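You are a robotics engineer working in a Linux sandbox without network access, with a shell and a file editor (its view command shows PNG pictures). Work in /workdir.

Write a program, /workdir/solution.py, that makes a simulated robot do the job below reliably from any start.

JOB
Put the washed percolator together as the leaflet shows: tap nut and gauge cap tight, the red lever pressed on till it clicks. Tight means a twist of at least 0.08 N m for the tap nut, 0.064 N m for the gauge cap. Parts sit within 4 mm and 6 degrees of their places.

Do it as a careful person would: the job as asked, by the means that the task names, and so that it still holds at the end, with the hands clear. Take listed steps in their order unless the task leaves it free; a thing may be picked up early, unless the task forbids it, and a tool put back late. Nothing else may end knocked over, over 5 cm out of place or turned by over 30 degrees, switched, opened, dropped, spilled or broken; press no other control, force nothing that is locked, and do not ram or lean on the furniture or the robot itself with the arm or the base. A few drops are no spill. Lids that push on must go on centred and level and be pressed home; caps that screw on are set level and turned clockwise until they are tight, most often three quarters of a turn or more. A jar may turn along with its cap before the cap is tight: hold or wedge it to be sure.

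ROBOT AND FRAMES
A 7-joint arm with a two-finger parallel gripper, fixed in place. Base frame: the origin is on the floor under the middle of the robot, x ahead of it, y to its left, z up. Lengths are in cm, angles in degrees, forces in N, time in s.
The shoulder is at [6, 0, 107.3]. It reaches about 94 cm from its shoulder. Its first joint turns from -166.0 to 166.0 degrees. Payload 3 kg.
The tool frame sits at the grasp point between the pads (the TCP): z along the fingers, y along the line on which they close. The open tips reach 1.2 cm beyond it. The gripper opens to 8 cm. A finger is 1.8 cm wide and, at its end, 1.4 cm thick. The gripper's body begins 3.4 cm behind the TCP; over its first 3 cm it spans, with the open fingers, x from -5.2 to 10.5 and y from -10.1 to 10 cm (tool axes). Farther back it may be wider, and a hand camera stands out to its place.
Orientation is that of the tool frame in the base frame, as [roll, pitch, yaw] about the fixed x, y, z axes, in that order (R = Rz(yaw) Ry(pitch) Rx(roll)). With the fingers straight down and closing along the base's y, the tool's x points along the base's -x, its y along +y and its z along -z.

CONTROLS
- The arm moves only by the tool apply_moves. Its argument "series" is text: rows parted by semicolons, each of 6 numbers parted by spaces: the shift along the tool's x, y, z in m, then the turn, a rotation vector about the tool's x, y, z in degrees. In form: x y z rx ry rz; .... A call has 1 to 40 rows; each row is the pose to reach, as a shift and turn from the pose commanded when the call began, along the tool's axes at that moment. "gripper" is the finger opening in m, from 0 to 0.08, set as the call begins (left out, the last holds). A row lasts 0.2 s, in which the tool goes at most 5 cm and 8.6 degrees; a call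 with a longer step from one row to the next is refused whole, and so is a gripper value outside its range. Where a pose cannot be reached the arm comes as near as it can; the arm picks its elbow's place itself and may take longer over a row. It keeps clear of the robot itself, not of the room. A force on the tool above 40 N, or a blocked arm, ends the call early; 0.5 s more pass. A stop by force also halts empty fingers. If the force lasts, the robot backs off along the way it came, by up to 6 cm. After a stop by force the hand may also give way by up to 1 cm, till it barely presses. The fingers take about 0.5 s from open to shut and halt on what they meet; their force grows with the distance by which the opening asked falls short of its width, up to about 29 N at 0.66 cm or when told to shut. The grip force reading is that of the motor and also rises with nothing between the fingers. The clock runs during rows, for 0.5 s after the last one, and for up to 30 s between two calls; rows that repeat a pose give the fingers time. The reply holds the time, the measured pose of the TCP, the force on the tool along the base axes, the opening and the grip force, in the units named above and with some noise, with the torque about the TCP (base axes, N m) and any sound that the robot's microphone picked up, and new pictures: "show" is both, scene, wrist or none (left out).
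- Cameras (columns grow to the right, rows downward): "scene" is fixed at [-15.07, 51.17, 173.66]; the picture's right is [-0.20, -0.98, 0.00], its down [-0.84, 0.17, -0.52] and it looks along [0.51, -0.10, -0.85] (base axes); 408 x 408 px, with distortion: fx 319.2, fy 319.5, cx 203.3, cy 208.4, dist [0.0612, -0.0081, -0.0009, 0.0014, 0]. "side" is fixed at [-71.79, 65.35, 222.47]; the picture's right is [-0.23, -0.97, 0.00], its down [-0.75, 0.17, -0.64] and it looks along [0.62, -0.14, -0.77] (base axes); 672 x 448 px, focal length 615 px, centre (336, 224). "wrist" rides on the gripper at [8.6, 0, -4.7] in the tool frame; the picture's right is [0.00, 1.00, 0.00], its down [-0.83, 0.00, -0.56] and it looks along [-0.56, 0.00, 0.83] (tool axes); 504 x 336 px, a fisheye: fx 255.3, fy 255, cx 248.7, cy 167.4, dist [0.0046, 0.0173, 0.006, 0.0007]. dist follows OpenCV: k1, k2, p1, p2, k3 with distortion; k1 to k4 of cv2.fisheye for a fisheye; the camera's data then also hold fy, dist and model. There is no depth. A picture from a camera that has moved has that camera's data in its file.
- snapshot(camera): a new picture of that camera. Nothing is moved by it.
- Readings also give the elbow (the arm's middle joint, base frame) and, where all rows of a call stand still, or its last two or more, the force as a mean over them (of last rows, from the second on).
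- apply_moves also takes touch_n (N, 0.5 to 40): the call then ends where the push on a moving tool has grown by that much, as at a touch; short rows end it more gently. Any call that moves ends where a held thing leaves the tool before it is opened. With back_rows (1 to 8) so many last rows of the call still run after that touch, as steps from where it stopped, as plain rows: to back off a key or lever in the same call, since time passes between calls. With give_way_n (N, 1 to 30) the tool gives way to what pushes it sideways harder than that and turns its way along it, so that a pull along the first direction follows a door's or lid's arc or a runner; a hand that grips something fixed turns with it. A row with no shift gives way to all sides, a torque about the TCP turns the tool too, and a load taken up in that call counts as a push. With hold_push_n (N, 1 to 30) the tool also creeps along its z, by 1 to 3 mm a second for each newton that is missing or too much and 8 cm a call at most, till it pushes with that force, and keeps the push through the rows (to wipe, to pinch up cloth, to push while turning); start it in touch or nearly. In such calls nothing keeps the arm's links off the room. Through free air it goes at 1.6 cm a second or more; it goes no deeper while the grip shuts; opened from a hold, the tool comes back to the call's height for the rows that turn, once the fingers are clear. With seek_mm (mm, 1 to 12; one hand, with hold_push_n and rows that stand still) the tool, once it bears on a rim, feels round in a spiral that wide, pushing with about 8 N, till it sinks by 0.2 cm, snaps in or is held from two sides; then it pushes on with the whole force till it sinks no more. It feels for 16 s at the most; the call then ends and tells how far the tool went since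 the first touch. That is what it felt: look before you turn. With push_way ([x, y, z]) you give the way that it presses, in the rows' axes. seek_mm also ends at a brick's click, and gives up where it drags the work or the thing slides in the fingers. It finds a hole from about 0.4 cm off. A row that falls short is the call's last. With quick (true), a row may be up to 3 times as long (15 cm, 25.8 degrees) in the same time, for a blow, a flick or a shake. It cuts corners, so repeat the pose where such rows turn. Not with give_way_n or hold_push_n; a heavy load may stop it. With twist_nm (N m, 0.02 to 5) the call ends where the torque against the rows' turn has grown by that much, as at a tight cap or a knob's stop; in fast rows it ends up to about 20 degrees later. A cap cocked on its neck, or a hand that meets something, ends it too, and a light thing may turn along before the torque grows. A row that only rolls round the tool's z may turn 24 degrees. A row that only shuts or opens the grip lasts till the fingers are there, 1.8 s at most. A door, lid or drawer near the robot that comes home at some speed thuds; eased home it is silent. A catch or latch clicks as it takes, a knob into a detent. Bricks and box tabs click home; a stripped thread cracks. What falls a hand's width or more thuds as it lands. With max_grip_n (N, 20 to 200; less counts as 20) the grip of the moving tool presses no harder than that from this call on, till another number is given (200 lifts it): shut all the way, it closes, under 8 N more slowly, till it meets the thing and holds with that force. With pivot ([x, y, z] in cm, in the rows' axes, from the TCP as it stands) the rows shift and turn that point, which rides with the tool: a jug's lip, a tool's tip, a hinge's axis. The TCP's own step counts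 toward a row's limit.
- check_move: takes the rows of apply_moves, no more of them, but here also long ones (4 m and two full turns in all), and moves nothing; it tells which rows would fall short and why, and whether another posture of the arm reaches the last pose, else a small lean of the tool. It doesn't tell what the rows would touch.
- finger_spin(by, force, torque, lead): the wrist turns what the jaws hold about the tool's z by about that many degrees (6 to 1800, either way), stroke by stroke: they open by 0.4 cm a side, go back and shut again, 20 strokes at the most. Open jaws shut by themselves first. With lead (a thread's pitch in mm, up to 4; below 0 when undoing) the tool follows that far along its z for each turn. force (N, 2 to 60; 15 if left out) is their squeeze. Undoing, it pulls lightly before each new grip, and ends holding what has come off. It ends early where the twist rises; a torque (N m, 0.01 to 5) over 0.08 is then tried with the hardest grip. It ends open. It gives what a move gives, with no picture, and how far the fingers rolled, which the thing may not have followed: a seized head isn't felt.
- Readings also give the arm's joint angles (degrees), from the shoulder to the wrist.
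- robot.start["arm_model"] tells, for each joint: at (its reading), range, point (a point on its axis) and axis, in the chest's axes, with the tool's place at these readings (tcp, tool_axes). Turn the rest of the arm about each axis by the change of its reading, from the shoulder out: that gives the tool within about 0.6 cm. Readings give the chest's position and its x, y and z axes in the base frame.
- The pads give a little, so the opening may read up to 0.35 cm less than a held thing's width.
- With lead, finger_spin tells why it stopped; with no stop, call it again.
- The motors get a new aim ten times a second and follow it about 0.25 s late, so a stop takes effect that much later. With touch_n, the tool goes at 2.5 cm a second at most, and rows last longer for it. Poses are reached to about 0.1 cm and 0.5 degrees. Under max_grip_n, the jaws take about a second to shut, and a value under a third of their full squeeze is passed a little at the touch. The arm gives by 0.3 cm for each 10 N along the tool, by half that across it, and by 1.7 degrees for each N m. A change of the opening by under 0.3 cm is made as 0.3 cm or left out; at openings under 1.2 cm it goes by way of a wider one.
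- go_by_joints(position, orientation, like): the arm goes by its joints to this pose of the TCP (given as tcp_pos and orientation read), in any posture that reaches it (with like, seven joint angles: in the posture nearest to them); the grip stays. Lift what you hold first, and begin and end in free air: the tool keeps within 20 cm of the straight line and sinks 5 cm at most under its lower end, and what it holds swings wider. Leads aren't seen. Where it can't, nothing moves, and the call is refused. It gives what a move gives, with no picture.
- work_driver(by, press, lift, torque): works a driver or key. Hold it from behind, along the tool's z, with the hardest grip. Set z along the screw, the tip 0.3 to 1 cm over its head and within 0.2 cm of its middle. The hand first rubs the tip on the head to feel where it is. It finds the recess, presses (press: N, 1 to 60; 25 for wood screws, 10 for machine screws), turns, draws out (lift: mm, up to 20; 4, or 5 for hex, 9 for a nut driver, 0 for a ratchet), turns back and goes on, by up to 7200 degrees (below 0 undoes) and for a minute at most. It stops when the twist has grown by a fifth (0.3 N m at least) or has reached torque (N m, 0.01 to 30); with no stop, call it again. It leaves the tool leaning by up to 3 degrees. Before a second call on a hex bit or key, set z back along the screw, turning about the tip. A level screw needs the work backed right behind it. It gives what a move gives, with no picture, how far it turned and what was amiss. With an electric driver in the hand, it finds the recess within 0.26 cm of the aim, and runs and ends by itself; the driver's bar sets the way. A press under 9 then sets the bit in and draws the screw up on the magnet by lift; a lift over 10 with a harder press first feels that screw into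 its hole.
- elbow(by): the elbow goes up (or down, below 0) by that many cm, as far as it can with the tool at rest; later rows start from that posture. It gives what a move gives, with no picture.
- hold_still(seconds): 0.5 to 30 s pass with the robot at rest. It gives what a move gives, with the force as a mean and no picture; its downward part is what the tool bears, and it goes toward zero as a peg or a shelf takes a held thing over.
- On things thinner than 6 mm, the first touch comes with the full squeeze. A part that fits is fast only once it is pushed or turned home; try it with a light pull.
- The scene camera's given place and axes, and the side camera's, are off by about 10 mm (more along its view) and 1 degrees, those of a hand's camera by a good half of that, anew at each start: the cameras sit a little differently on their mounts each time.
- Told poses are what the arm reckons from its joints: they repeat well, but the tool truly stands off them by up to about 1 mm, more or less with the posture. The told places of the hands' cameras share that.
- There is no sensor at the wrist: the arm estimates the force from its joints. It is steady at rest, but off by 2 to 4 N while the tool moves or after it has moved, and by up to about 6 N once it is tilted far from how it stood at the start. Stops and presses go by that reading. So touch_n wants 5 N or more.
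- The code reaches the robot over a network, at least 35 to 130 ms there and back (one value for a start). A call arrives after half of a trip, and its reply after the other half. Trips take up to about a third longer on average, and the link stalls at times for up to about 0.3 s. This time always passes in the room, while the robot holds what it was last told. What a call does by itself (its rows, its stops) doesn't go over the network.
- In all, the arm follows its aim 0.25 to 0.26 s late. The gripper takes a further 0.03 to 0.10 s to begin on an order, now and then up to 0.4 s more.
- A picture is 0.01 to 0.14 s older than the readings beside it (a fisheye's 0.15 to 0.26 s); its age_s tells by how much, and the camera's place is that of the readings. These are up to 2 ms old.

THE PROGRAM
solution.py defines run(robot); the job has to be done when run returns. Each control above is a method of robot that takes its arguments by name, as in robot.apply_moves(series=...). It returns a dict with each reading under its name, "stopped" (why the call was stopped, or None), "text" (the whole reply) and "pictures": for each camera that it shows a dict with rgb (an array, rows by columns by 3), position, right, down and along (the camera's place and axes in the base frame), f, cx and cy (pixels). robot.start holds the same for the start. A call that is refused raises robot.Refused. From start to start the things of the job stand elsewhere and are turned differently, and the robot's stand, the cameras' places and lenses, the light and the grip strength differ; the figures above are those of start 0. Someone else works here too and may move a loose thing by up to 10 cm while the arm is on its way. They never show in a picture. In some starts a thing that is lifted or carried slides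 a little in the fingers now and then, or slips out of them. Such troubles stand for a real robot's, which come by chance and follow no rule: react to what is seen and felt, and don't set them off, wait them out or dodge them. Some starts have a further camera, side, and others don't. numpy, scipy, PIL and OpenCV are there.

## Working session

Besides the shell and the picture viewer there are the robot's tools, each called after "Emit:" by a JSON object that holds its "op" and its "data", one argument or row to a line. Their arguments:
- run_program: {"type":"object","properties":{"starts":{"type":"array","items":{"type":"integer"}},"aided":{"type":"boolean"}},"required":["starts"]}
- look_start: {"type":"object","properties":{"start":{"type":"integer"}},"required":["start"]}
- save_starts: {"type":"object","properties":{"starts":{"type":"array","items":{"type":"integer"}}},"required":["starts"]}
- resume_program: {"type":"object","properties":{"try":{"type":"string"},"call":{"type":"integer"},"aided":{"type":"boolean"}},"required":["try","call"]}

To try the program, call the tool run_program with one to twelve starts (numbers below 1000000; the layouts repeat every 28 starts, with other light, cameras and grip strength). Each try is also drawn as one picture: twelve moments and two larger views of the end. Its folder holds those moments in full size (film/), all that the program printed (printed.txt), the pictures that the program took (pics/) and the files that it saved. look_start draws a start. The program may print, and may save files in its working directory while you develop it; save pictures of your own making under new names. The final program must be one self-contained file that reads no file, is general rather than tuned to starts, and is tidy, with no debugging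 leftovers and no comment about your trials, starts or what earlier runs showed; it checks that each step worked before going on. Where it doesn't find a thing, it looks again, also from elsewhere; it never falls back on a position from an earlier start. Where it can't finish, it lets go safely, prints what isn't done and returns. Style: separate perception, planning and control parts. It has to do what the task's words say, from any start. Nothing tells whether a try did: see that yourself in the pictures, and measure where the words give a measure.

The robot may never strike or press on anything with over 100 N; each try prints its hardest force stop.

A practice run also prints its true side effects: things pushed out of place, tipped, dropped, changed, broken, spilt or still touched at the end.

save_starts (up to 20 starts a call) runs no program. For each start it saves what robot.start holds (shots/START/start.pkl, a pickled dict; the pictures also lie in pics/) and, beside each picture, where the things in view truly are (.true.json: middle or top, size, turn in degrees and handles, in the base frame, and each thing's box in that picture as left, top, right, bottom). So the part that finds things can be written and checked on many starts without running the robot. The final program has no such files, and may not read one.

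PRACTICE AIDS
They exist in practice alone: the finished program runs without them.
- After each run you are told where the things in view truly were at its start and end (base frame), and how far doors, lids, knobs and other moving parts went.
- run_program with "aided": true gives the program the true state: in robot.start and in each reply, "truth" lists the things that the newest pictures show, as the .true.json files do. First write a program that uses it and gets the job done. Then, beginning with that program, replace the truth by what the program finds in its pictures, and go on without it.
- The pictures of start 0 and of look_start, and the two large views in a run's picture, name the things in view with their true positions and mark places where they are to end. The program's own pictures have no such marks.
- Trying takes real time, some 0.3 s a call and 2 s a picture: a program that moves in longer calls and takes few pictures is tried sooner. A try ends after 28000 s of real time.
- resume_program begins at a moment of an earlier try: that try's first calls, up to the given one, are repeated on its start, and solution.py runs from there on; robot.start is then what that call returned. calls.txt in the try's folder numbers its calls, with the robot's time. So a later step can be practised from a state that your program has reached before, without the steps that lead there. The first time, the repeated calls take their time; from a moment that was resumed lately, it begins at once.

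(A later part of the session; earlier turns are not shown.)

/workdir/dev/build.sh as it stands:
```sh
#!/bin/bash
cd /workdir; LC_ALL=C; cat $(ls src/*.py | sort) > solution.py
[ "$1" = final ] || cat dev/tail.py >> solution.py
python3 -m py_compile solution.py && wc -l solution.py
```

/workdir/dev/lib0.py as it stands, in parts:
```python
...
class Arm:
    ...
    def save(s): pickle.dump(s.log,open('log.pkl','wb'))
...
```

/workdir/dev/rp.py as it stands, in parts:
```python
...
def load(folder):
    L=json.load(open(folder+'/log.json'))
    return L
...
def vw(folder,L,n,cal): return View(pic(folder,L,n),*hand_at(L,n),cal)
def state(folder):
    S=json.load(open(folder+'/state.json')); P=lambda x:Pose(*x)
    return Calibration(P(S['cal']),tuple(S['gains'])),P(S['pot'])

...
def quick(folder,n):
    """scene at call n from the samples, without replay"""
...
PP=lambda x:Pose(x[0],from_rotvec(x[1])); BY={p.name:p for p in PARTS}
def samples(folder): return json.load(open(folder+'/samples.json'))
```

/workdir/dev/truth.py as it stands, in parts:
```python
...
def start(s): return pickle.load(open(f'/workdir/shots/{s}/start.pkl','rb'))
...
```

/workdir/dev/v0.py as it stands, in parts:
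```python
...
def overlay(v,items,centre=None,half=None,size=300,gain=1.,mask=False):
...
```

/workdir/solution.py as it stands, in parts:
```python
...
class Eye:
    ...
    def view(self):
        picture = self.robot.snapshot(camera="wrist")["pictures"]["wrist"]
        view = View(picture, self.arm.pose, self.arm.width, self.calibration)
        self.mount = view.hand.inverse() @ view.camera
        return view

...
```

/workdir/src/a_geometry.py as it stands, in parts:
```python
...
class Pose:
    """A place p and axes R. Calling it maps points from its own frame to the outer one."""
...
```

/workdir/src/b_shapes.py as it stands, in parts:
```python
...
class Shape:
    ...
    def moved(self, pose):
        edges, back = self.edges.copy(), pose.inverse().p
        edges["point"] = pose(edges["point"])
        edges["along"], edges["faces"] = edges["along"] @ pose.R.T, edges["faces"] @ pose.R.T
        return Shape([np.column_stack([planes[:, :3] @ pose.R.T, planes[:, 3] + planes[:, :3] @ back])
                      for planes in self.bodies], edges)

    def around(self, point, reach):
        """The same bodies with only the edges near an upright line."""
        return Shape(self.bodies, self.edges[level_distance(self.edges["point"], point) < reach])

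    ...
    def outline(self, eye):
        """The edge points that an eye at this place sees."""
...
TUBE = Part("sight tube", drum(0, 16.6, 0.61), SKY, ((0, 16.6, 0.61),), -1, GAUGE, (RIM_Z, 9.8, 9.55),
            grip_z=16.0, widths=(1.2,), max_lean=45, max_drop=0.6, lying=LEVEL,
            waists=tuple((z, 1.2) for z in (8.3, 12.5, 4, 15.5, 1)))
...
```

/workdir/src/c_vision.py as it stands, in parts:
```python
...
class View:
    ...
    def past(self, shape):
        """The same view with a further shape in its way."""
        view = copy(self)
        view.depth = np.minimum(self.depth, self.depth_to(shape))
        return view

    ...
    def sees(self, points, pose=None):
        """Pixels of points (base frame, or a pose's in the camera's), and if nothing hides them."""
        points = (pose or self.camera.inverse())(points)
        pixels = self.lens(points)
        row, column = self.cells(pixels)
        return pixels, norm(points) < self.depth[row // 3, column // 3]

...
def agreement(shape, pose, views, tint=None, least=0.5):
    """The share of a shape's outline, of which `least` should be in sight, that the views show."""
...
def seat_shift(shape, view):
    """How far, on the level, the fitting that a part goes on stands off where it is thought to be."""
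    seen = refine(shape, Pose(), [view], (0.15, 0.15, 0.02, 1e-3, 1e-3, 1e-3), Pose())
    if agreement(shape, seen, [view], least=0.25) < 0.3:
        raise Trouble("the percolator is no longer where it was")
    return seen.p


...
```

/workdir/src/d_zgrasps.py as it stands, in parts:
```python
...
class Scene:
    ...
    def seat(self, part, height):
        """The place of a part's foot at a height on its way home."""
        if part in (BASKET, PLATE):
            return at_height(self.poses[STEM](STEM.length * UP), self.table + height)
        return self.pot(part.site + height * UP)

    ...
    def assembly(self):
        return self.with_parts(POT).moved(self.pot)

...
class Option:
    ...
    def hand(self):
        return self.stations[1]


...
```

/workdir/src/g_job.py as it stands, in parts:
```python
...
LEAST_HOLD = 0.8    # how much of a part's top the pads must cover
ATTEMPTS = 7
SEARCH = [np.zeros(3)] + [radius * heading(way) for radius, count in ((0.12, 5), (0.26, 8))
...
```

```bash
cd /workdir; for s in 3 10 11 12 13 14 15; do echo -n "$s: "; awk '/INJECT pump/{f=1} f' runs/043_start$s/trace.txt | grep -E 'search(_seat)? pump' | head -2 | tail -1| cut -c1-120; done;  awk '/INJECT pump/{f=1} f' runs/043_start11/trace.txt | grep -v '^ *#' | cut -c1-130 | head -18; echo; awk '/INJECT sight/{f=1} f' runs/043_start9/trace.txt | grep -v '^ *#' | cut -c1-150 | tail -32 | head -24
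```

```text
3:   = search pump stem 2v q0.76 [-6.92 38.82 0.77] t0.2 y180 truth [-6.8 38.9] z0.8 t0
10:   = search_seat pump stem 2v q0.72 [-0.05 0.06 7.94] t0.3 y0 truth [-0.1 0.0] z8.0 t0
11:   = search pump stem 2v q0.30 [-6.97 17.36 2.54] t97.9 y3 truth [-19.5 15.9] z-2.6 t97
12:   = search pump stem 2v q0.59 [-5.10 37.34 3.13] t98.6 y107 truth [-7.3 44.5] z-1.7 t98
13:   = search_seat pump stem 2v q0.74 [0.00 0.06 7.98] t0.3 y-0 truth [0.1 0.0] z8.0 t0
14:   = search pump stem 2v q0.81 [-6.72 40.12 0.80] t0.0 y-180 truth [-6.7 40.1] z0.8 t0
15:   = search_seat pump stem 2v q0.76 [-0.03 0.01 7.96] t0.1 y-0 truth [-0.2 0.1] z8.0 t0
   INJECT pump stem [-11.67 10.23 26.51] t0.5 y165 #281
   !! aim injected drop
  !! attempt injected drop
 > recover  #283
  = follow_pot [0.03 -0.03 -0.00] t0.0 y0
  = search_seat pump stem 2v q0.44 [0.32 0.34 8.14] t0.7 y-0 truth [-19.5 15.9] z-2.6 t97
  = search pump stem 2v q0.30 [-6.97 17.36 2.54] t97.9 y3 truth [-19.5 15.9] z-2.6 t97
  = search pump stem 1v q0.78 [-15.48 17.04 3.35] t99.2 y-139 truth [-19.5 15.9] z-2.6 t97
  = search pump stem 2v q0.25 [-20.86 13.08 0.04] t0.4 y135 truth [-19.5 15.9] z-2.6 t97
  = search pump stem 2v q0.25 [-22.45 13.24 0.01] t0.3 y135 truth [-19.5 15.9] z-2.6 t97
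  = search pump stem 2v q0.33 [12.03 0.09 3.03] t97.6 y108 truth [-19.5 15.9] z-2.6 t97
  = search pump stem 2v q0.50 [26.81 -19.85 1.84] t97.0 y-180 truth [-19.5 15.9] z-2.6 t97
  = search pump stem 2v q0.39 [25.19 -20.45 1.88] t96.9 y175 truth [-19.5 15.9] z-2.6 t97
  = search pump stem 2v q0.38 [-5.31 -17.07 1.18] t90.1 y-7 truth [-19.5 15.9] z-2.6 t97
  = search pump stem 2v q0.46 [25.05 -20.74 1.40] t90.5 y173 truth [-19.5 15.9] z-2.6 t97
  = search pump stem 2v q0.43 [25.02 -20.00 2.07] t94.8 y176 truth [-19.5 15.9] z-2.6 t97
  = search pump stem 3v q0.39 [-0.45 -4.54 3.16] t97.1 y-111 truth [-19.5 15.9] z-2.6 t97
  = search pump stem 0v none truth [-19.5 15.9] z-2.6 t97

  > pick sight tube #243
   = confirm [-0.12 -0.12 -0.00]
   = sight_held q0.62 [11.25 0.00 11.86] lean -48.6 side 0.0 was [11.24 0.00 11.87] lean -48.6 side 0.0 dz-0.46 t90/92
  > aim sight tube #253
   = sight_held q0.65 [11.15 -0.08 11.75] lean -48.7 side 0.3 was [11.25 0.00 11.86] lean -48.6 side 0.0 dz0.22 t2/0
   !! seat_shift the percolator is no longer where it was
   !! aim the percolator is no longer where it was
  !! attempt the percolator is no longer where it was
 > recover  #255
  > aim sight tube #256
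   = sight_held q0.66 [11.12 -0.10 11.72] lean -48.7 side 0.4 was [11.15 -0.08 11.75] lean -48.7 side 0.3 dz0.31 t2/0
   !! seat_shift the percolator is no longer where it was
   !! aim the percolator is no longer where it was
  !! attempt the percolator is no longer where it was
 > recover  #258
 = calibrate 8 views q0.81 [74.59 7.59 73.96] t0.0 y-180
 = calibrate 
  = search sight tube 2v q0.69 [12.60 -18.84 1.39] t90.2 y-79 truth [14.1 -26.9] z0.7 t90
  = plan_transfer 1.7 [15.64 -34.58 2.34] t136.0 y101 1.3 [10.55 9.81 25.79] t133.5 y-165
  > pick sight tube #286
   = confirm [-0.04 -0.15 -0.00]
   = sight_held q0.49 [10.93 -0.00 11.75] lean -46.7 side 0.0 was [10.90 0.00 11.78] lean -46.7 side 0.0 dz-0.03 t90/90
  > aim sight tube #296
   = sight_held q0.59 [10.87 0.02 11.76] lean -46.5 side -0.1 was [10.93 -0.00 11.75] lean -46.7 side 0.0 dz0.00 t0/0
```

```bash
cd /workdir; cat > dev/t18.py <<'E'
exec(open('/workdir/dev/rp.py').read())
f='runs/043_start9'; L=load(f); cal,pot=state(f)
S=[s for s in samples(f) if s['kind']=='sight_held' and s['part']=='sight tube'][-5:]; ims=[]
for s in (S[1],S[-1]):
    n=s['ns'][0]; sc=quick(f,n).scene; v=vw(f,L,n,cal); v=v.past(TUBE.shape.moved(v.hand@PP(s['pose'])))
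    foot=sc.seat(TUBE,9.8); sh=sc.assembly().around(foot,3)
    e=sh.outline(v.camera.p); print(len(e),v.sees(e['point'])[1].sum(),agreement(sh,Pose(),[v],least=.25))
    ims.append(overlay(v,[(sh,Pose())],size=336))
Image.fromarray(np.hstack(ims)).save('view/t18.png')
E
timeout 550 python3 dev/t18.py
```

```text
97 0 0.0
96 0 0.0
```

```bash
cd /workdir; python3 - <<'E'
p='src/c_vision.py'; s=open(p).read()
s=s.replace('''    """How far, on the level, the fitting that a part goes on stands off where it is thought to be."""
''','''    """How far, on the level, the fitting that a part goes on is seen to stand off where it is thought to be."""
    if view.sees(shape.outline(view.camera.p)["point"])[1].mean() < 0.15:
        return np.zeros(3)
''')
open(p,'w').write(s)
p='src/g_job.py'; s=open(p).read()
s=s.replace("ATTEMPTS = 7","ATTEMPTS = 9")
open(p,'w').write(s)
E
dev/build.sh final; awk 'length>120{print FILENAME": "FNR": "length}' solution.py; python3 -m pyflakes solution.py 2>&1 | head; python3 - <<'E'
import re,ast
s=open('/workdir/solution.py').read(); t=ast.parse(s)
names=set()
for n in ast.walk(t):
    if isinstance(n,(ast.FunctionDef,ast.ClassDef)): names.add(n.name)
for n in t.body:
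    if isinstance(n,ast.Assign):
        for x in ast.walk(n):
            if isinstance(x,ast.Name) and isinstance(x.ctx,ast.Store): names.add(x.id)
print([n for n in names if len(re.findall(r'\b'+n+r'\b',s))<2])
E
cp -r src dev/src_bak_2
```

```text
1821 solution.py
python3.13: No module named pyflakes
['__matmul__', '__add__', '__call__']
```

Emit:
{"op": "run_program", "data": {
  "starts": [112,113,114,115,116,117,118,119,120,121,122,123]
}}

```text
start 112: the program ran to its end; ended at 967 s after 363 calls; force stops 0; side effects: none; picture: runs/044_start112/film.png
truly, at the start (base frame, cm): percolator middle [48.0, 37.4, 86.3], turned -45.0 degrees; tap plunger middle [5.5, 53.4, 77.2], turned -120.0 degrees; sight tube middle [55.0, 12.6, 83.1], turned -44.0 degrees; pump stem middle [88.4, 32.8, 81.6], turned 115.0 degrees; filter basket middle [69.5, 23.3, 77.3], turned -44.0 degrees; spreader plate middle [66.6, 4.9, 75.8], turned -44.0 degrees; percolator lid middle [26.9, 60.1, 77.4], turned -40.0 degrees; tap nut middle [12.2, 52.9, 75.7], turned -81.0 degrees; tap lever middle [20.3, 47.2, 75.8], turned 4.0 degrees; gauge cap middle [23.3, 44.1, 76.3], turned -27.0 degrees; teal parts tray middle [68.0, 13.9, 75.9], turned -44.0 degrees
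truly, at the end (base frame, cm): percolator middle [48.0, 37.3, 86.3], turned -45.0 degrees; tap plunger middle [38.6, 28.0, 85.8], turned -105.0 degrees; sight tube middle [51.0, 26.9, 91.9], turned 1.0 degrees; pump stem middle [51.1, 40.3, 89.6], turned 99.0 degrees; filter basket middle [51.2, 40.3, 91.7], turned 1.0 degrees; spreader plate middle [51.1, 40.3, 95.2], turned 16.0 degrees; percolator lid middle [51.0, 40.4, 100.4], turned -56.0 degrees; tap nut middle [38.7, 28.1, 86.1], turned -42.0 degrees; tap lever middle [38.6, 28.0, 89.4], turned -45.0 degrees; gauge cap middle [51.0, 26.9, 99.2], turned -25.0 degrees
The percolator is put together.

start 113: the program ran to its end; ended at 853 s after 342 calls; force stops 0; side effects: none; picture: runs/044_start113/film.png
truly, at the start (base frame, cm): percolator middle [48.0, 37.4, 86.3], turned -45.0 degrees; tap plunger middle [9.5, 50.1, 77.2], turned -18.0 degrees; sight tube middle [54.4, 13.4, 83.1], turned -43.0 degrees; pump stem middle [85.6, 34.4, 81.6], turned -139.0 degrees; filter basket middle [68.7, 24.4, 77.3], turned -43.0 degrees; spreader plate middle [66.1, 5.9, 75.8], turned -43.0 degrees; percolator lid middle [27.1, 60.4, 77.4], turned -40.0 degrees; tap nut middle [14.1, 50.4, 75.7], turned -40.0 degrees; tap lever middle [19.4, 46.0, 77.1], turned -40.0 degrees; gauge cap middle [25.2, 42.8, 76.3], turned 89.0 degrees; blue parts tray middle [24.1, 56.7, 74.5], turned -40.0 degrees
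truly, at the end (base frame, cm): percolator middle [48.0, 37.2, 86.3], turned -45.0 degrees; tap plunger middle [38.8, 27.8, 85.8], turned 14.0 degrees; sight tube middle [51.1, 26.8, 91.9], turned 3.0 degrees; pump stem middle [51.1, 40.2, 89.6], turned -154.0 degrees; filter basket middle [51.1, 40.2, 91.7], turned -19.0 degrees; spreader plate middle [51.0, 40.3, 95.2], turned 43.0 degrees; percolator lid middle [50.9, 40.3, 100.4], turned 36.0 degrees; tap nut middle [38.7, 27.8, 86.1], turned 46.0 degrees; tap lever middle [38.8, 27.8, 89.4], turned -45.0 degrees; gauge cap middle [51.1, 26.7, 99.2], turned 91.0 degrees
spreader plate: a part slipped out of the fingers
The percolator is put together.

start 114: the program ran to its end; ended at 980 s after 380 calls; force stops 0; side effects: none; picture: runs/044_start114/film.png
truly, at the start (base frame, cm): percolator middle [49.6, 39.4, 86.3], turned -44.0 degrees; tap plunger middle [14.3, 51.5, 76.4], turned 42.0 degrees; sight tube middle [61.7, 14.3, 83.1], turned -41.0 degrees; pump stem middle [87.5, 19.8, 82.4], turned -68.0 degrees; filter basket middle [75.6, 25.9, 77.3], turned -41.0 degrees; spreader plate middle [73.7, 7.3, 75.8], turned -41.0 degrees; percolator lid middle [32.7, 64.6, 77.4], turned -45.0 degrees; tap nut middle [18.8, 55.9, 75.7], turned -45.0 degrees; tap lever middle [13.2, 59.7, 75.8], turned 94.0 degrees; gauge cap middle [29.3, 45.3, 76.3], turned -94.0 degrees; blue parts tray middle [29.3, 61.2, 74.5], turned -45.0 degrees
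truly, at the end (base frame, cm): percolator middle [49.5, 39.3, 86.3], turned -44.0 degrees; tap plunger middle [40.4, 29.7, 85.8], turned 74.0 degrees; sight tube middle [52.8, 29.0, 91.9], turned -24.0 degrees; pump stem middle [52.5, 42.4, 89.6], turned -110.0 degrees; filter basket middle [52.5, 42.4, 91.7], turned -54.0 degrees; spreader plate middle [52.5, 42.5, 95.2], turned 21.0 degrees; percolator lid middle [52.4, 42.5, 100.4], turned -58.0 degrees; tap nut middle [40.4, 29.8, 86.1], turned 42.0 degrees; tap lever middle [40.4, 29.7, 89.4], turned -43.0 degrees; gauge cap middle [52.8, 29.0, 99.2], turned -120.0 degrees
The percolator is put together.

start 115: the program ran to its end; ended at 1313 s after 489 calls; force stops 1, the hardest at 40 N; side effects: pc lever on the floor; picture: runs/044_start115/film.png
truly, at the start (base frame, cm): percolator middle [52.4, 2.1, 86.3], turned -90.0 degrees; tap plunger middle [36.7, 38.5, 76.4], turned -156.0 degrees; sight tube middle [45.4, -24.2, 83.1], turned -80.0 degrees; pump stem middle [67.9, -39.4, 82.4], turned 97.0 degrees; filter basket middle [63.5, -24.1, 77.3], turned -80.0 degrees; spreader plate middle [50.2, -37.3, 75.8], turned -80.0 degrees; percolator lid middle [58.0, 36.4, 77.5], turned 84.0 degrees; tap nut middle [42.2, 33.7, 75.7], turned -75.0 degrees; tap lever middle [35.5, 44.9, 74.9], turned -179.0 degrees; gauge cap middle [41.2, 24.7, 76.3], turned -171.0 degrees; teal parts tray middle [56.7, -30.9, 75.9], turned -80.0 degrees
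truly, at the end (base frame, cm): percolator middle [52.3, 2.1, 86.3], turned -90.0 degrees; tap plunger middle [39.2, 2.1, 85.9], turned -140.0 degrees; sight tube middle [45.4, -24.2, 83.1], turned -80.0 degrees; pump stem middle [67.9, -39.4, 82.4], turned 97.0 degrees; filter basket middle [63.5, -24.1, 77.3], turned -80.0 degrees; spreader plate middle [50.2, -37.3, 75.8], turned -80.0 degrees; percolator lid middle [58.0, 36.4, 77.5], turned 84.0 degrees; tap nut middle [39.1, 2.1, 86.1], turned 9.0 degrees; tap lever middle [2.6, 56.2, 0.9], turned -27.0 degrees; gauge cap middle [41.2, 24.7, 76.3], turned -171.0 degrees; teal parts tray middle [56.7, -30.9, 75.9], turned -80.0 degrees
tap lever: a move by the joints ended early (the held thing left the tool; the commanded pose is now the measured one)
tap lever: the tap lever was not found
tap lever: the tap lever was not found
tap lever: the tap lever was not found
tap lever: the tap lever was not found
tap lever: the tap lever was not found
tap lever: the tap lever was not found
tap lever: the tap lever was not found
tap lever: the tap lever was not found
Stopped: the tap lever could not be fitted. Not done: tap lever, sight tube, gauge cap, pump stem, filter basket, spreader plate, percolator lid

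start 116: the program ran to its end; ended at 951 s after 379 calls; force stops 0; side effects: none; picture: runs/044_start116/film.png
truly, at the start (base frame, cm): percolator middle [44.5, 41.0, 86.3], turned -45.0 degrees; tap plunger middle [11.3, 48.0, 76.5], turned 149.0 degrees; sight tube middle [56.3, 15.2, 83.1], turned -35.0 degrees; pump stem middle [79.6, 22.6, 82.4], turned 67.0 degrees; filter basket middle [68.9, 28.1, 77.3], turned -35.0 degrees; spreader plate middle [69.0, 9.4, 75.8], turned -35.0 degrees; percolator lid middle [25.7, 64.6, 77.4], turned -45.0 degrees; tap nut middle [8.9, 58.1, 75.7], turned -42.0 degrees; tap lever middle [3.7, 63.7, 75.7], turned 135.0 degrees; gauge cap middle [19.1, 49.2, 76.3], turned 128.0 degrees; blue parts tray middle [22.3, 61.2, 74.5], turned -45.0 degrees
truly, at the end (base frame, cm): percolator middle [44.5, 40.9, 86.3], turned -45.0 degrees; tap plunger middle [35.2, 31.6, 85.8], turned -179.0 degrees; sight tube middle [47.6, 30.5, 91.9], turned 26.0 degrees; pump stem middle [47.5, 43.9, 89.6], turned 129.0 degrees; filter basket middle [47.5, 43.9, 91.7], turned 45.0 degrees; spreader plate middle [47.4, 44.0, 95.2], turned 11.0 degrees; percolator lid middle [47.5, 44.0, 100.4], turned 15.0 degrees; tap nut middle [35.2, 31.6, 86.1], turned 43.0 degrees; tap lever middle [35.2, 31.6, 89.4], turned 135.0 degrees; gauge cap middle [47.6, 30.5, 99.2], turned -173.0 degrees
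tap lever: the tap lever is no longer where it was
The percolator is put together.

start 117: the program ran to its end; ended at 937 s after 359 calls; force stops 0; side effects: none; picture: runs/044_start117/film.png
truly, at the start (base frame, cm): percolator middle [47.2, 36.4, 86.3], turned -45.0 degrees; tap plunger middle [5.0, 54.1, 76.4], turned -35.0 degrees; sight tube middle [55.2, 14.1, 83.1], turned -45.0 degrees; pump stem middle [86.4, 32.1, 81.6], turned -42.0 degrees; filter basket middle [69.9, 24.6, 77.3], turned -45.0 degrees; spreader plate middle [66.6, 6.2, 75.8], turned -45.0 degrees; percolator lid middle [29.2, 61.0, 77.4], turned -45.0 degrees; tap nut middle [15.3, 52.3, 75.7], turned -45.0 degrees; tap lever middle [8.1, 58.3, 76.1], turned -45.0 degrees; gauge cap middle [26.4, 41.9, 76.3], turned -64.0 degrees; blue parts tray middle [25.8, 57.6, 74.5], turned -45.0 degrees
truly, at the end (base frame, cm): percolator middle [47.1, 36.2, 86.3], turned -45.0 degrees; tap plunger middle [37.9, 26.9, 85.8], turned -50.0 degrees; sight tube middle [50.3, 25.8, 91.9], turned -14.0 degrees; pump stem middle [50.2, 39.2, 89.6], turned -46.0 degrees; filter basket middle [50.2, 39.3, 91.7], turned -12.0 degrees; spreader plate middle [50.2, 39.3, 95.2], turned 1.0 degrees; percolator lid middle [50.1, 39.4, 100.4], turned -59.0 degrees; tap nut middle [37.9, 26.9, 86.1], turned 40.0 degrees; tap lever middle [37.9, 26.9, 89.4], turned 136.0 degrees; gauge cap middle [50.3, 25.8, 99.2], turned -93.0 degrees
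The percolator is put together.

start 118: the program ran to its end; ended at 1028 s after 412 calls; force stops 0; side effects: none; picture: runs/044_start118/film.png
truly, at the start (base frame, cm): percolator middle [40.7, 37.3, 86.3], turned -43.0 degrees; tap plunger middle [2.7, 56.0, 77.2], turned -37.0 degrees; sight tube middle [48.1, 14.1, 83.1], turned -45.0 degrees; pump stem middle [68.4, 37.7, 81.6], turned -116.0 degrees; filter basket middle [62.8, 24.6, 77.3], turned -45.0 degrees; spreader plate middle [59.5, 6.2, 75.8], turned -45.0 degrees; percolator lid middle [20.4, 62.6, 77.4], turned -37.0 degrees; tap nut middle [5.9, 50.6, 75.7], turned -108.0 degrees; tap lever middle [13.3, 45.5, 75.8], turned 106.0 degrees; gauge cap middle [13.0, 36.5, 75.5], turned 138.0 degrees
truly, at the end (base frame, cm): percolator middle [40.7, 37.2, 86.3], turned -43.0 degrees; tap plunger middle [31.7, 27.5, 85.8], turned -10.0 degrees; sight tube middle [44.2, 26.8, 91.9], turned -28.0 degrees; pump stem middle [43.6, 40.3, 89.6], turned -69.0 degrees; filter basket middle [43.6, 40.4, 91.7], turned -29.0 degrees; spreader plate middle [43.6, 40.3, 95.2], turned 3.0 degrees; percolator lid middle [43.5, 40.5, 100.4], turned -65.0 degrees; tap nut middle [31.8, 27.5, 86.1], turned -21.0 degrees; tap lever middle [31.7, 27.5, 89.4], turned -44.0 degrees; gauge cap middle [44.2, 26.9, 99.2], turned 106.0 degrees
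The percolator is put together.

start 119: the program ran to its end; ended at 955 s after 363 calls; force stops 0; side effects: none; picture: runs/044_start119/film.png
truly, at the start (base frame, cm): percolator middle [44.5, 33.9, 86.3], turned -45.0 degrees; tap plunger middle [5.1, 47.2, 76.4], turned 10.0 degrees; sight tube middle [53.8, 11.4, 83.1], turned -45.0 degrees; pump stem middle [79.2, 10.0, 82.4], turned 71.0 degrees; filter basket middle [68.4, 21.9, 77.3], turned -45.0 degrees; spreader plate middle [65.3, 3.5, 75.8], turned -45.0 degrees; percolator lid middle [22.1, 60.4, 77.4], turned 41.0 degrees; tap nut middle [8.1, 53.3, 75.7], turned -55.0 degrees; tap lever middle [11.1, 46.8, 75.7], turned 1.0 degrees; gauge cap middle [15.7, 42.3, 76.3], turned -55.0 degrees; teal parts tray middle [66.9, 12.5, 75.9], turned -45.0 degrees
truly, at the end (base frame, cm): percolator middle [44.5, 33.8, 86.3], turned -45.0 degrees; tap plunger middle [35.2, 24.5, 85.8], turned 25.0 degrees; sight tube middle [47.6, 23.5, 91.9], turned -45.0 degrees; pump stem middle [47.6, 36.9, 89.6], turned 161.0 degrees; filter basket middle [47.6, 37.0, 91.7], turned 0.0 degrees; spreader plate middle [47.5, 36.9, 95.2], turned 1.0 degrees; percolator lid middle [47.5, 37.0, 100.4], turned 11.0 degrees; tap nut middle [35.2, 24.5, 86.1], turned 28.0 degrees; tap lever middle [35.2, 24.5, 89.4], turned -45.0 degrees; gauge cap middle [47.6, 23.4, 99.2], turned 6.0 degrees
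The percolator is put together.

start 120: the program ran to its end; ended at 1003 s after 365 calls; force stops 0; side effects: none; picture: runs/044_start120/film.png
truly, at the start (base frame, cm): percolator middle [48.7, 31.2, 86.3], turned -44.0 degrees; tap plunger middle [15.1, 58.5, 77.2], turned 74.0 degrees; sight tube middle [59.0, 9.1, 83.1], turned -47.0 degrees; pump stem middle [89.9, 24.4, 81.6], turned 8.0 degrees; filter basket middle [74.0, 19.1, 77.3], turned -47.0 degrees; spreader plate middle [70.2, 0.8, 75.8], turned -47.0 degrees; percolator lid middle [32.0, 58.0, 77.4], turned -53.0 degrees; tap nut middle [15.7, 49.2, 75.7], turned 11.0 degrees; tap lever middle [12.4, 54.4, 75.7], turned -9.0 degrees; gauge cap middle [24.9, 40.7, 76.3], turned -53.0 degrees; blue parts tray middle [28.1, 55.1, 74.5], turned -53.0 degrees
truly, at the end (base frame, cm): percolator middle [48.6, 31.1, 86.3], turned -44.0 degrees; tap plunger middle [39.4, 21.7, 85.8], turned 90.0 degrees; sight tube middle [51.8, 20.8, 91.9], turned -16.0 degrees; pump stem middle [51.7, 34.2, 89.6], turned 10.0 degrees; filter basket middle [51.7, 34.2, 91.7], turned -19.0 degrees; spreader plate middle [51.6, 34.2, 95.2], turned -1.0 degrees; percolator lid middle [51.6, 34.3, 100.4], turned -82.0 degrees; tap nut middle [39.4, 21.7, 86.1], turned 97.0 degrees; tap lever middle [39.4, 21.7, 89.4], turned -44.0 degrees; gauge cap middle [51.8, 20.8, 99.2], turned -80.0 degrees
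The percolator is put together.

start 121: the program ran to its end; ended at 1038 s after 386 calls; force stops 0; side effects: none; picture: runs/044_start121/film.png
truly, at the start (base frame, cm): percolator middle [70.4, 7.5, 86.3], turned -90.0 degrees; tap plunger middle [52.0, 33.9, 76.4], turned -37.0 degrees; sight tube middle [59.7, -14.5, 83.1], turned -92.0 degrees; pump stem middle [77.0, -33.7, 82.4], turned 18.0 degrees; filter basket middle [77.4, -18.0, 77.3], turned -92.0 degrees; spreader plate middle [61.8, -28.2, 75.8], turned -92.0 degrees; percolator lid middle [75.2, 39.3, 77.5], turned 83.0 degrees; tap nut middle [57.8, 41.2, 75.7], turned -90.0 degrees; tap lever middle [50.3, 25.4, 74.9], turned 176.0 degrees; gauge cap middle [59.4, 26.1, 76.3], turned 26.0 degrees
truly, at the end (base frame, cm): percolator middle [70.3, 7.5, 86.3], turned -90.0 degrees; tap plunger middle [57.1, 7.6, 85.8], turned 23.0 degrees; sight tube middle [65.1, -2.0, 91.9], turned -77.0 degrees; pump stem middle [74.6, 7.5, 89.6], turned 78.0 degrees; filter basket middle [74.6, 7.5, 91.7], turned -58.0 degrees; spreader plate middle [74.5, 7.5, 95.2], turned -31.0 degrees; percolator lid middle [74.6, 7.5, 100.4], turned 139.0 degrees; tap nut middle [57.1, 7.5, 86.1], turned -5.0 degrees; tap lever middle [57.1, 7.6, 89.4], turned -90.0 degrees; gauge cap middle [65.1, -2.0, 99.2], turned 15.0 degrees
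percolator lid: a part slipped out of the fingers
The percolator is put together.

start 122: the program ran to its end; ended at 867 s after 342 calls; force stops 0; side effects: none; picture: runs/044_start122/film.png
truly, at the start (base frame, cm): percolator middle [51.6, 48.0, 86.3], turned -45.0 degrees; tap plunger middle [25.2, 48.0, 76.4], turned 159.0 degrees; sight tube middle [62.5, 24.2, 83.1], turned -38.0 degrees; pump stem middle [90.7, 29.1, 82.4], turned -123.0 degrees; filter basket middle [75.8, 36.5, 77.3], turned -38.0 degrees; spreader plate middle [74.9, 17.8, 75.8], turned -38.0 degrees; percolator lid middle [33.0, 72.5, 77.4], turned -44.0 degrees; tap nut middle [14.2, 67.7, 75.7], turned -3.0 degrees; tap lever middle [23.9, 61.9, 75.8], turned 174.0 degrees; gauge cap middle [28.8, 54.3, 76.3], turned -44.0 degrees
truly, at the end (base frame, cm): percolator middle [51.5, 48.0, 86.3], turned -45.0 degrees; tap plunger middle [42.1, 38.7, 85.8], turned -156.0 degrees; sight tube middle [54.6, 37.6, 91.9], turned 7.0 degrees; pump stem middle [54.6, 51.1, 89.6], turned -125.0 degrees; filter basket middle [54.6, 51.1, 91.7], turned 3.0 degrees; spreader plate middle [54.6, 51.1, 95.2], turned 7.0 degrees; percolator lid middle [54.5, 50.9, 100.4], turned 31.0 degrees; tap nut middle [42.2, 38.7, 86.1], turned 81.0 degrees; tap lever middle [42.1, 38.7, 89.4], turned -45.0 degrees; gauge cap middle [54.5, 37.5, 99.2], turned 33.0 degrees
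The percolator is put together.

start 123: the program ran to its end; ended at 981 s after 382 calls; force stops 0; side effects: none; picture: runs/044_start123/film.png
truly, at the start (base frame, cm): percolator middle [47.4, 36.5, 86.3], turned -45.0 degrees; tap plunger middle [6.0, 57.4, 77.2], turned 83.0 degrees; sight tube middle [56.5, 12.4, 83.1], turned -45.0 degrees; pump stem middle [81.2, 43.8, 81.6], turned 53.0 degrees; filter basket middle [71.3, 22.8, 77.3], turned -45.0 degrees; spreader plate middle [67.9, 4.4, 75.8], turned -45.0 degrees; percolator lid middle [27.2, 61.2, 77.4], turned -52.0 degrees; tap nut middle [12.4, 54.2, 75.7], turned -52.0 degrees; tap lever middle [10.0, 60.7, 75.8], turned 19.0 degrees; gauge cap middle [18.1, 43.7, 76.3], turned 117.0 degrees; teal parts tray middle [69.6, 13.4, 75.9], turned -45.0 degrees
truly, at the end (base frame, cm): percolator middle [47.4, 36.3, 86.3], turned -44.0 degrees; tap plunger middle [38.3, 26.9, 85.8], turned 98.0 degrees; sight tube middle [50.6, 25.9, 91.9], turned -27.0 degrees; pump stem middle [50.5, 39.4, 89.6], turned 24.0 degrees; filter basket middle [50.5, 39.4, 91.7], turned 15.0 degrees; spreader plate middle [50.5, 39.5, 95.2], turned 46.0 degrees; percolator lid middle [50.4, 39.5, 100.4], turned 24.0 degrees; tap nut middle [38.2, 26.9, 86.1], turned 34.0 degrees; tap lever middle [38.3, 26.9, 89.4], turned -44.0 degrees; gauge cap middle [50.6, 25.9, 99.2], turned -178.0 degrees
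spreader plate: a part slipped out of the fingers
The percolator is put together.
```

```bash
cd /workdir; ls runs/044_start115 | head; cat runs/044_start115/printed.txt | head -5; grep -n -v -E 'apply_moves$|snapshot$' runs/044_start115/calls.txt | sed -n 1,40p | cut -c1-200; diff <(cat $(ls src/*.py | LC_ALL=C sort)) solution.py && echo same
```

```text
calls.txt
film
film.png
pics
printed.txt
solution.py
tap lever: a move by the joints ended early (the held thing left the tool; the commanded pose is now the measured one)
tap lever: the tap lever was not found
tap lever: the tap lever was not found
tap lever: the tap lever was not found
tap lever: the tap lever was not found
62:62 185.4 s go_by_joints
71:71 202.4 s finger_spin
73:73 210.8 s finger_spin
75:75 219.5 s finger_spin
77:77 227.9 s finger_spin
79:79 236.3 s finger_spin
81:81 245.0 s finger_spin
83:83 253.4 s finger_spin
85:85 262.1 s finger_spin
87:87 270.5 s finger_spin
89:89 279.5 s finger_spin
91:91 287.9 s finger_spin
93:93 296.3 s finger_spin
95:95 304.7 s finger_spin
97:97 313.1 s finger_spin
99:99 321.7 s finger_spin
101:101 330.1 s finger_spin
103:103 344.9 s finger_spin
105:105 358.5 s finger_spin
151:151 450.4 s go_by_joints
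same
```

View /workdir/runs/044_start115/film.png

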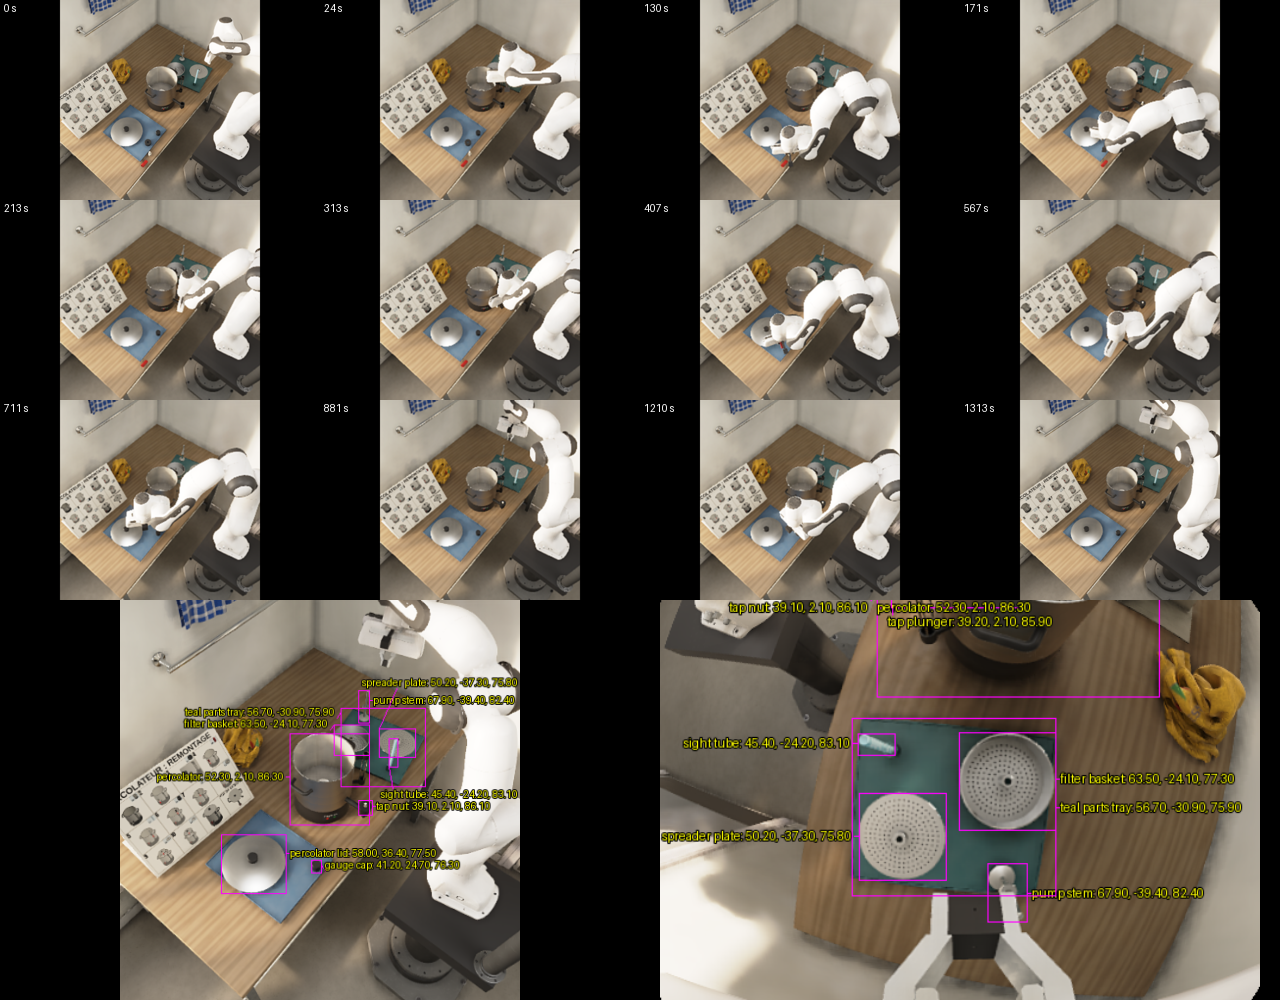

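```bash
cd /workdir; sed -n 100,160p runs/044_start115/calls.txt | awk '{printf "%s:%s:%s ", $1,$2,substr($4,1,5)} END{print ""}'; ls runs/044_start115/pics | grep -c png; cat > dev/t21.py <<'E'
import json,glob,numpy as np,sys
f='/workdir/runs/044_start115'
calls=[l.split() for l in open(f+'/calls.txt') if l[0].isdigit()]
sn=[c for c in calls if c[3]=='snapshot']
fs=sorted(glob.glob(f+'/pics/*wrist.json'))[1:]
for c,p in zip(sn,fs):
    if 105<int(c[0])<165:
        j=json.load(open(p)); print(c[0],c[1],p[-14:],np.round(j['position'],1),np.round(j['along'],2))
E
python3 dev/t21.py; grep -h "force stop\|stopped in\|by force" runs/0[34]*_start3/trace.txt | cut -c1-160 | head
```

```text
100:324.1:apply 101:330.1:finge 102:332.5:apply 103:344.9:finge 104:346.3:apply 105:358.5:finge 106:359.6:apply 107:361.4:apply 108:363.3:apply 109:363.3:snaps 110:366.7:apply 111:366.7:snaps 112:373.9:apply 113:373.9:snaps 114:377.2:apply 115:377.3:snaps 116:382.9:apply 117:383.0:snaps 118:386.9:apply 119:387.0:snaps 120:389.2:apply 121:392.6:apply 122:392.6:snaps 123:393.9:apply 124:394.9:apply 125:395.8:apply 126:399.5:apply 127:400.4:apply 128:402.4:apply 129:402.4:snaps 130:407.0:apply 131:410.6:apply 132:411.5:apply 133:413.3:apply 134:417.5:apply 135:417.5:snaps 136:420.8:apply 137:420.9:snaps 138:426.3:apply 139:426.4:snaps 140:430.3:apply 141:430.4:snaps 142:433.7:apply 143:438.7:apply 144:438.8:snaps 145:440.0:apply 146:444.4:apply 147:445.3:apply 148:447.3:apply 149:447.3:snaps 150:449.0:apply 151:450.4:go_by 152:451.9:apply 153:455.2:apply 154:455.2:snaps 155:458.8:apply 156:458.8:snaps 157:463.2:apply 158:463.3:snaps 159:467.1:apply 160:467.2:snaps 
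201
109 363.3 135_wrist.json [ 33.7  -2.6 106.6] [ 0.24  0.23 -0.94]
111 366.7 137_wrist.json [ 33.9   6.6 106.6] [ 0.26 -0.2  -0.95]
113 373.9 139_wrist.json [36.  36.1 87.3] [-0.06  0.56 -0.83]
115 377.3 141_wrist.json [27.1 42.8 87.3] [ 0.54  0.16 -0.83]
117 383.0 144_wrist.json [ 40.2  14.5 102.5] [ 0.14  0.54 -0.83]
119 387.0 146_wrist.json [ 26.2  31.7 102.5] [ 0.56  0.05 -0.83]
122 392.6 149_wrist.json [35.6 37.8 84.8] [-0.    0.56 -0.83]
129 402.4 156_wrist.json [35.5 37.8 86.1] [-0.    0.56 -0.83]
135 417.5 163_wrist.json [42.2 29.5 88. ] [ 0.05  0.56 -0.83]
137 420.9 165_wrist.json [34.8 37.7 88. ] [ 0.56  0.06 -0.83]
139 426.4 167_wrist.json [ 40.1  14.5 102.6] [ 0.14  0.54 -0.83]
141 430.4 170_wrist.json [ 26.3  31.6 102.5] [ 0.56  0.05 -0.83]
144 438.8 173_wrist.json [41.4 39.2 89.4] [ 0.21 -0.12 -0.97]
149 447.3 178_wrist.json [44.3 37.6 91.1] [ 0.21 -0.11 -0.97]
154 455.2 184_wrist.json [38.1 21.9 97.2] [ 0.09  0.56 -0.83]
156 458.8 186_wrist.json [25.3 34.1 97.2] [ 0.55  0.12 -0.83]
158 463.3 188_wrist.json [ 40.1  14.5 102.5] [ 0.14  0.54 -0.83]
160 467.2 190_wrist.json [ 26.2  31.8 102.5] [ 0.56  0.05 -0.83]
162 472.3 192_wrist.json [ 33.   -5.3 108.5] [ 0.25  0.2  -0.95]
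164 475.7 194_wrist.json [ 40.1   4.  110.5] [ 0.06 -0.04 -1.  ]
```

```bash
cd /workdir; cp solution.py dev/final_044.py; cat > solution.py <<'E'
def run(robot):
    print(robot.start["text"][:900])
E
```

```text
(no output)
```

Emit:
{"op": "resume_program", "data": {
  "try": "044_start115",
  "call": 151,
  "aided": true
}}

```text
start 115: the program ran to its end; ended at 450 s after 0 calls; force stops 1, the hardest at 40 N; side effects: pc lever on the floor; picture: runs/045_start115/film.png
truly, at the start (base frame, cm): percolator middle [52.4, 2.1, 86.3], turned -90.0 degrees; tap plunger middle [36.7, 38.5, 76.4], turned -156.0 degrees; sight tube middle [45.4, -24.2, 83.1], turned -80.0 degrees; pump stem middle [67.9, -39.4, 82.4], turned 97.0 degrees; filter basket middle [63.5, -24.1, 77.3], turned -80.0 degrees; spreader plate middle [50.2, -37.3, 75.8], turned -80.0 degrees; percolator lid middle [58.0, 36.4, 77.5], turned 84.0 degrees; tap nut middle [42.2, 33.7, 75.7], turned -75.0 degrees; tap lever middle [35.5, 44.9, 74.9], turned -179.0 degrees; gauge cap middle [41.2, 24.7, 76.3], turned -171.0 degrees; teal parts tray middle [56.7, -30.9, 75.9], turned -80.0 degrees
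truly, at the end (base frame, cm): percolator middle [52.3, 2.1, 86.3], turned -90.0 degrees; tap plunger middle [39.2, 2.1, 85.9], turned -140.0 degrees; sight tube middle [45.4, -24.2, 83.1], turned -80.0 degrees; pump stem middle [67.9, -39.4, 82.4], turned 97.0 degrees; filter basket middle [63.5, -24.1, 77.3], turned -80.0 degrees; spreader plate middle [50.2, -37.3, 75.8], turned -80.0 degrees; percolator lid middle [58.0, 36.4, 77.5], turned 84.0 degrees; tap nut middle [39.1, 2.1, 86.1], turned 9.0 degrees; tap lever middle [24.6, 40.0, 51.4], turned -45.0 degrees; gauge cap middle [41.2, 24.7, 76.3], turned -171.0 degrees; blue parts tray middle [54.5, 32.6, 74.5], turned -89.0 degrees
time: 450.4
tcp_pos: [40.63, 37.13, 84.15]
orientation: [-179.2, -44.3, -33.5]
contact_force: [-0.3, 2.6, -1.4]
ft_torque: [-0.12, -0.33, -0.16]
grip_width: 0.0
gripper_force: 23.3
joint angles: [38.0, 22.7, 20.5, 130.0, -70.0, 57.1, -34.1]
elbow: [19.42, 14.22, 133.5]
chest position: [0.01, -0.0, 107.29]
chest axes: [[1.0, 0.0, -0.0001], [0.0, 1.0, -0.0001], [0.0001, 0.0001, 1.0]]
stops so far: 1, the hardest at 40 N
stopped: the held thing left the tool; the commanded pose is now the measured one
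```

```bash
cd /workdir; cp dev/final_044.py solution.py
```

```text
(no output)
```

```bash
cd /workdir; dev/build.sh
```

```text
1919 solution.py
```

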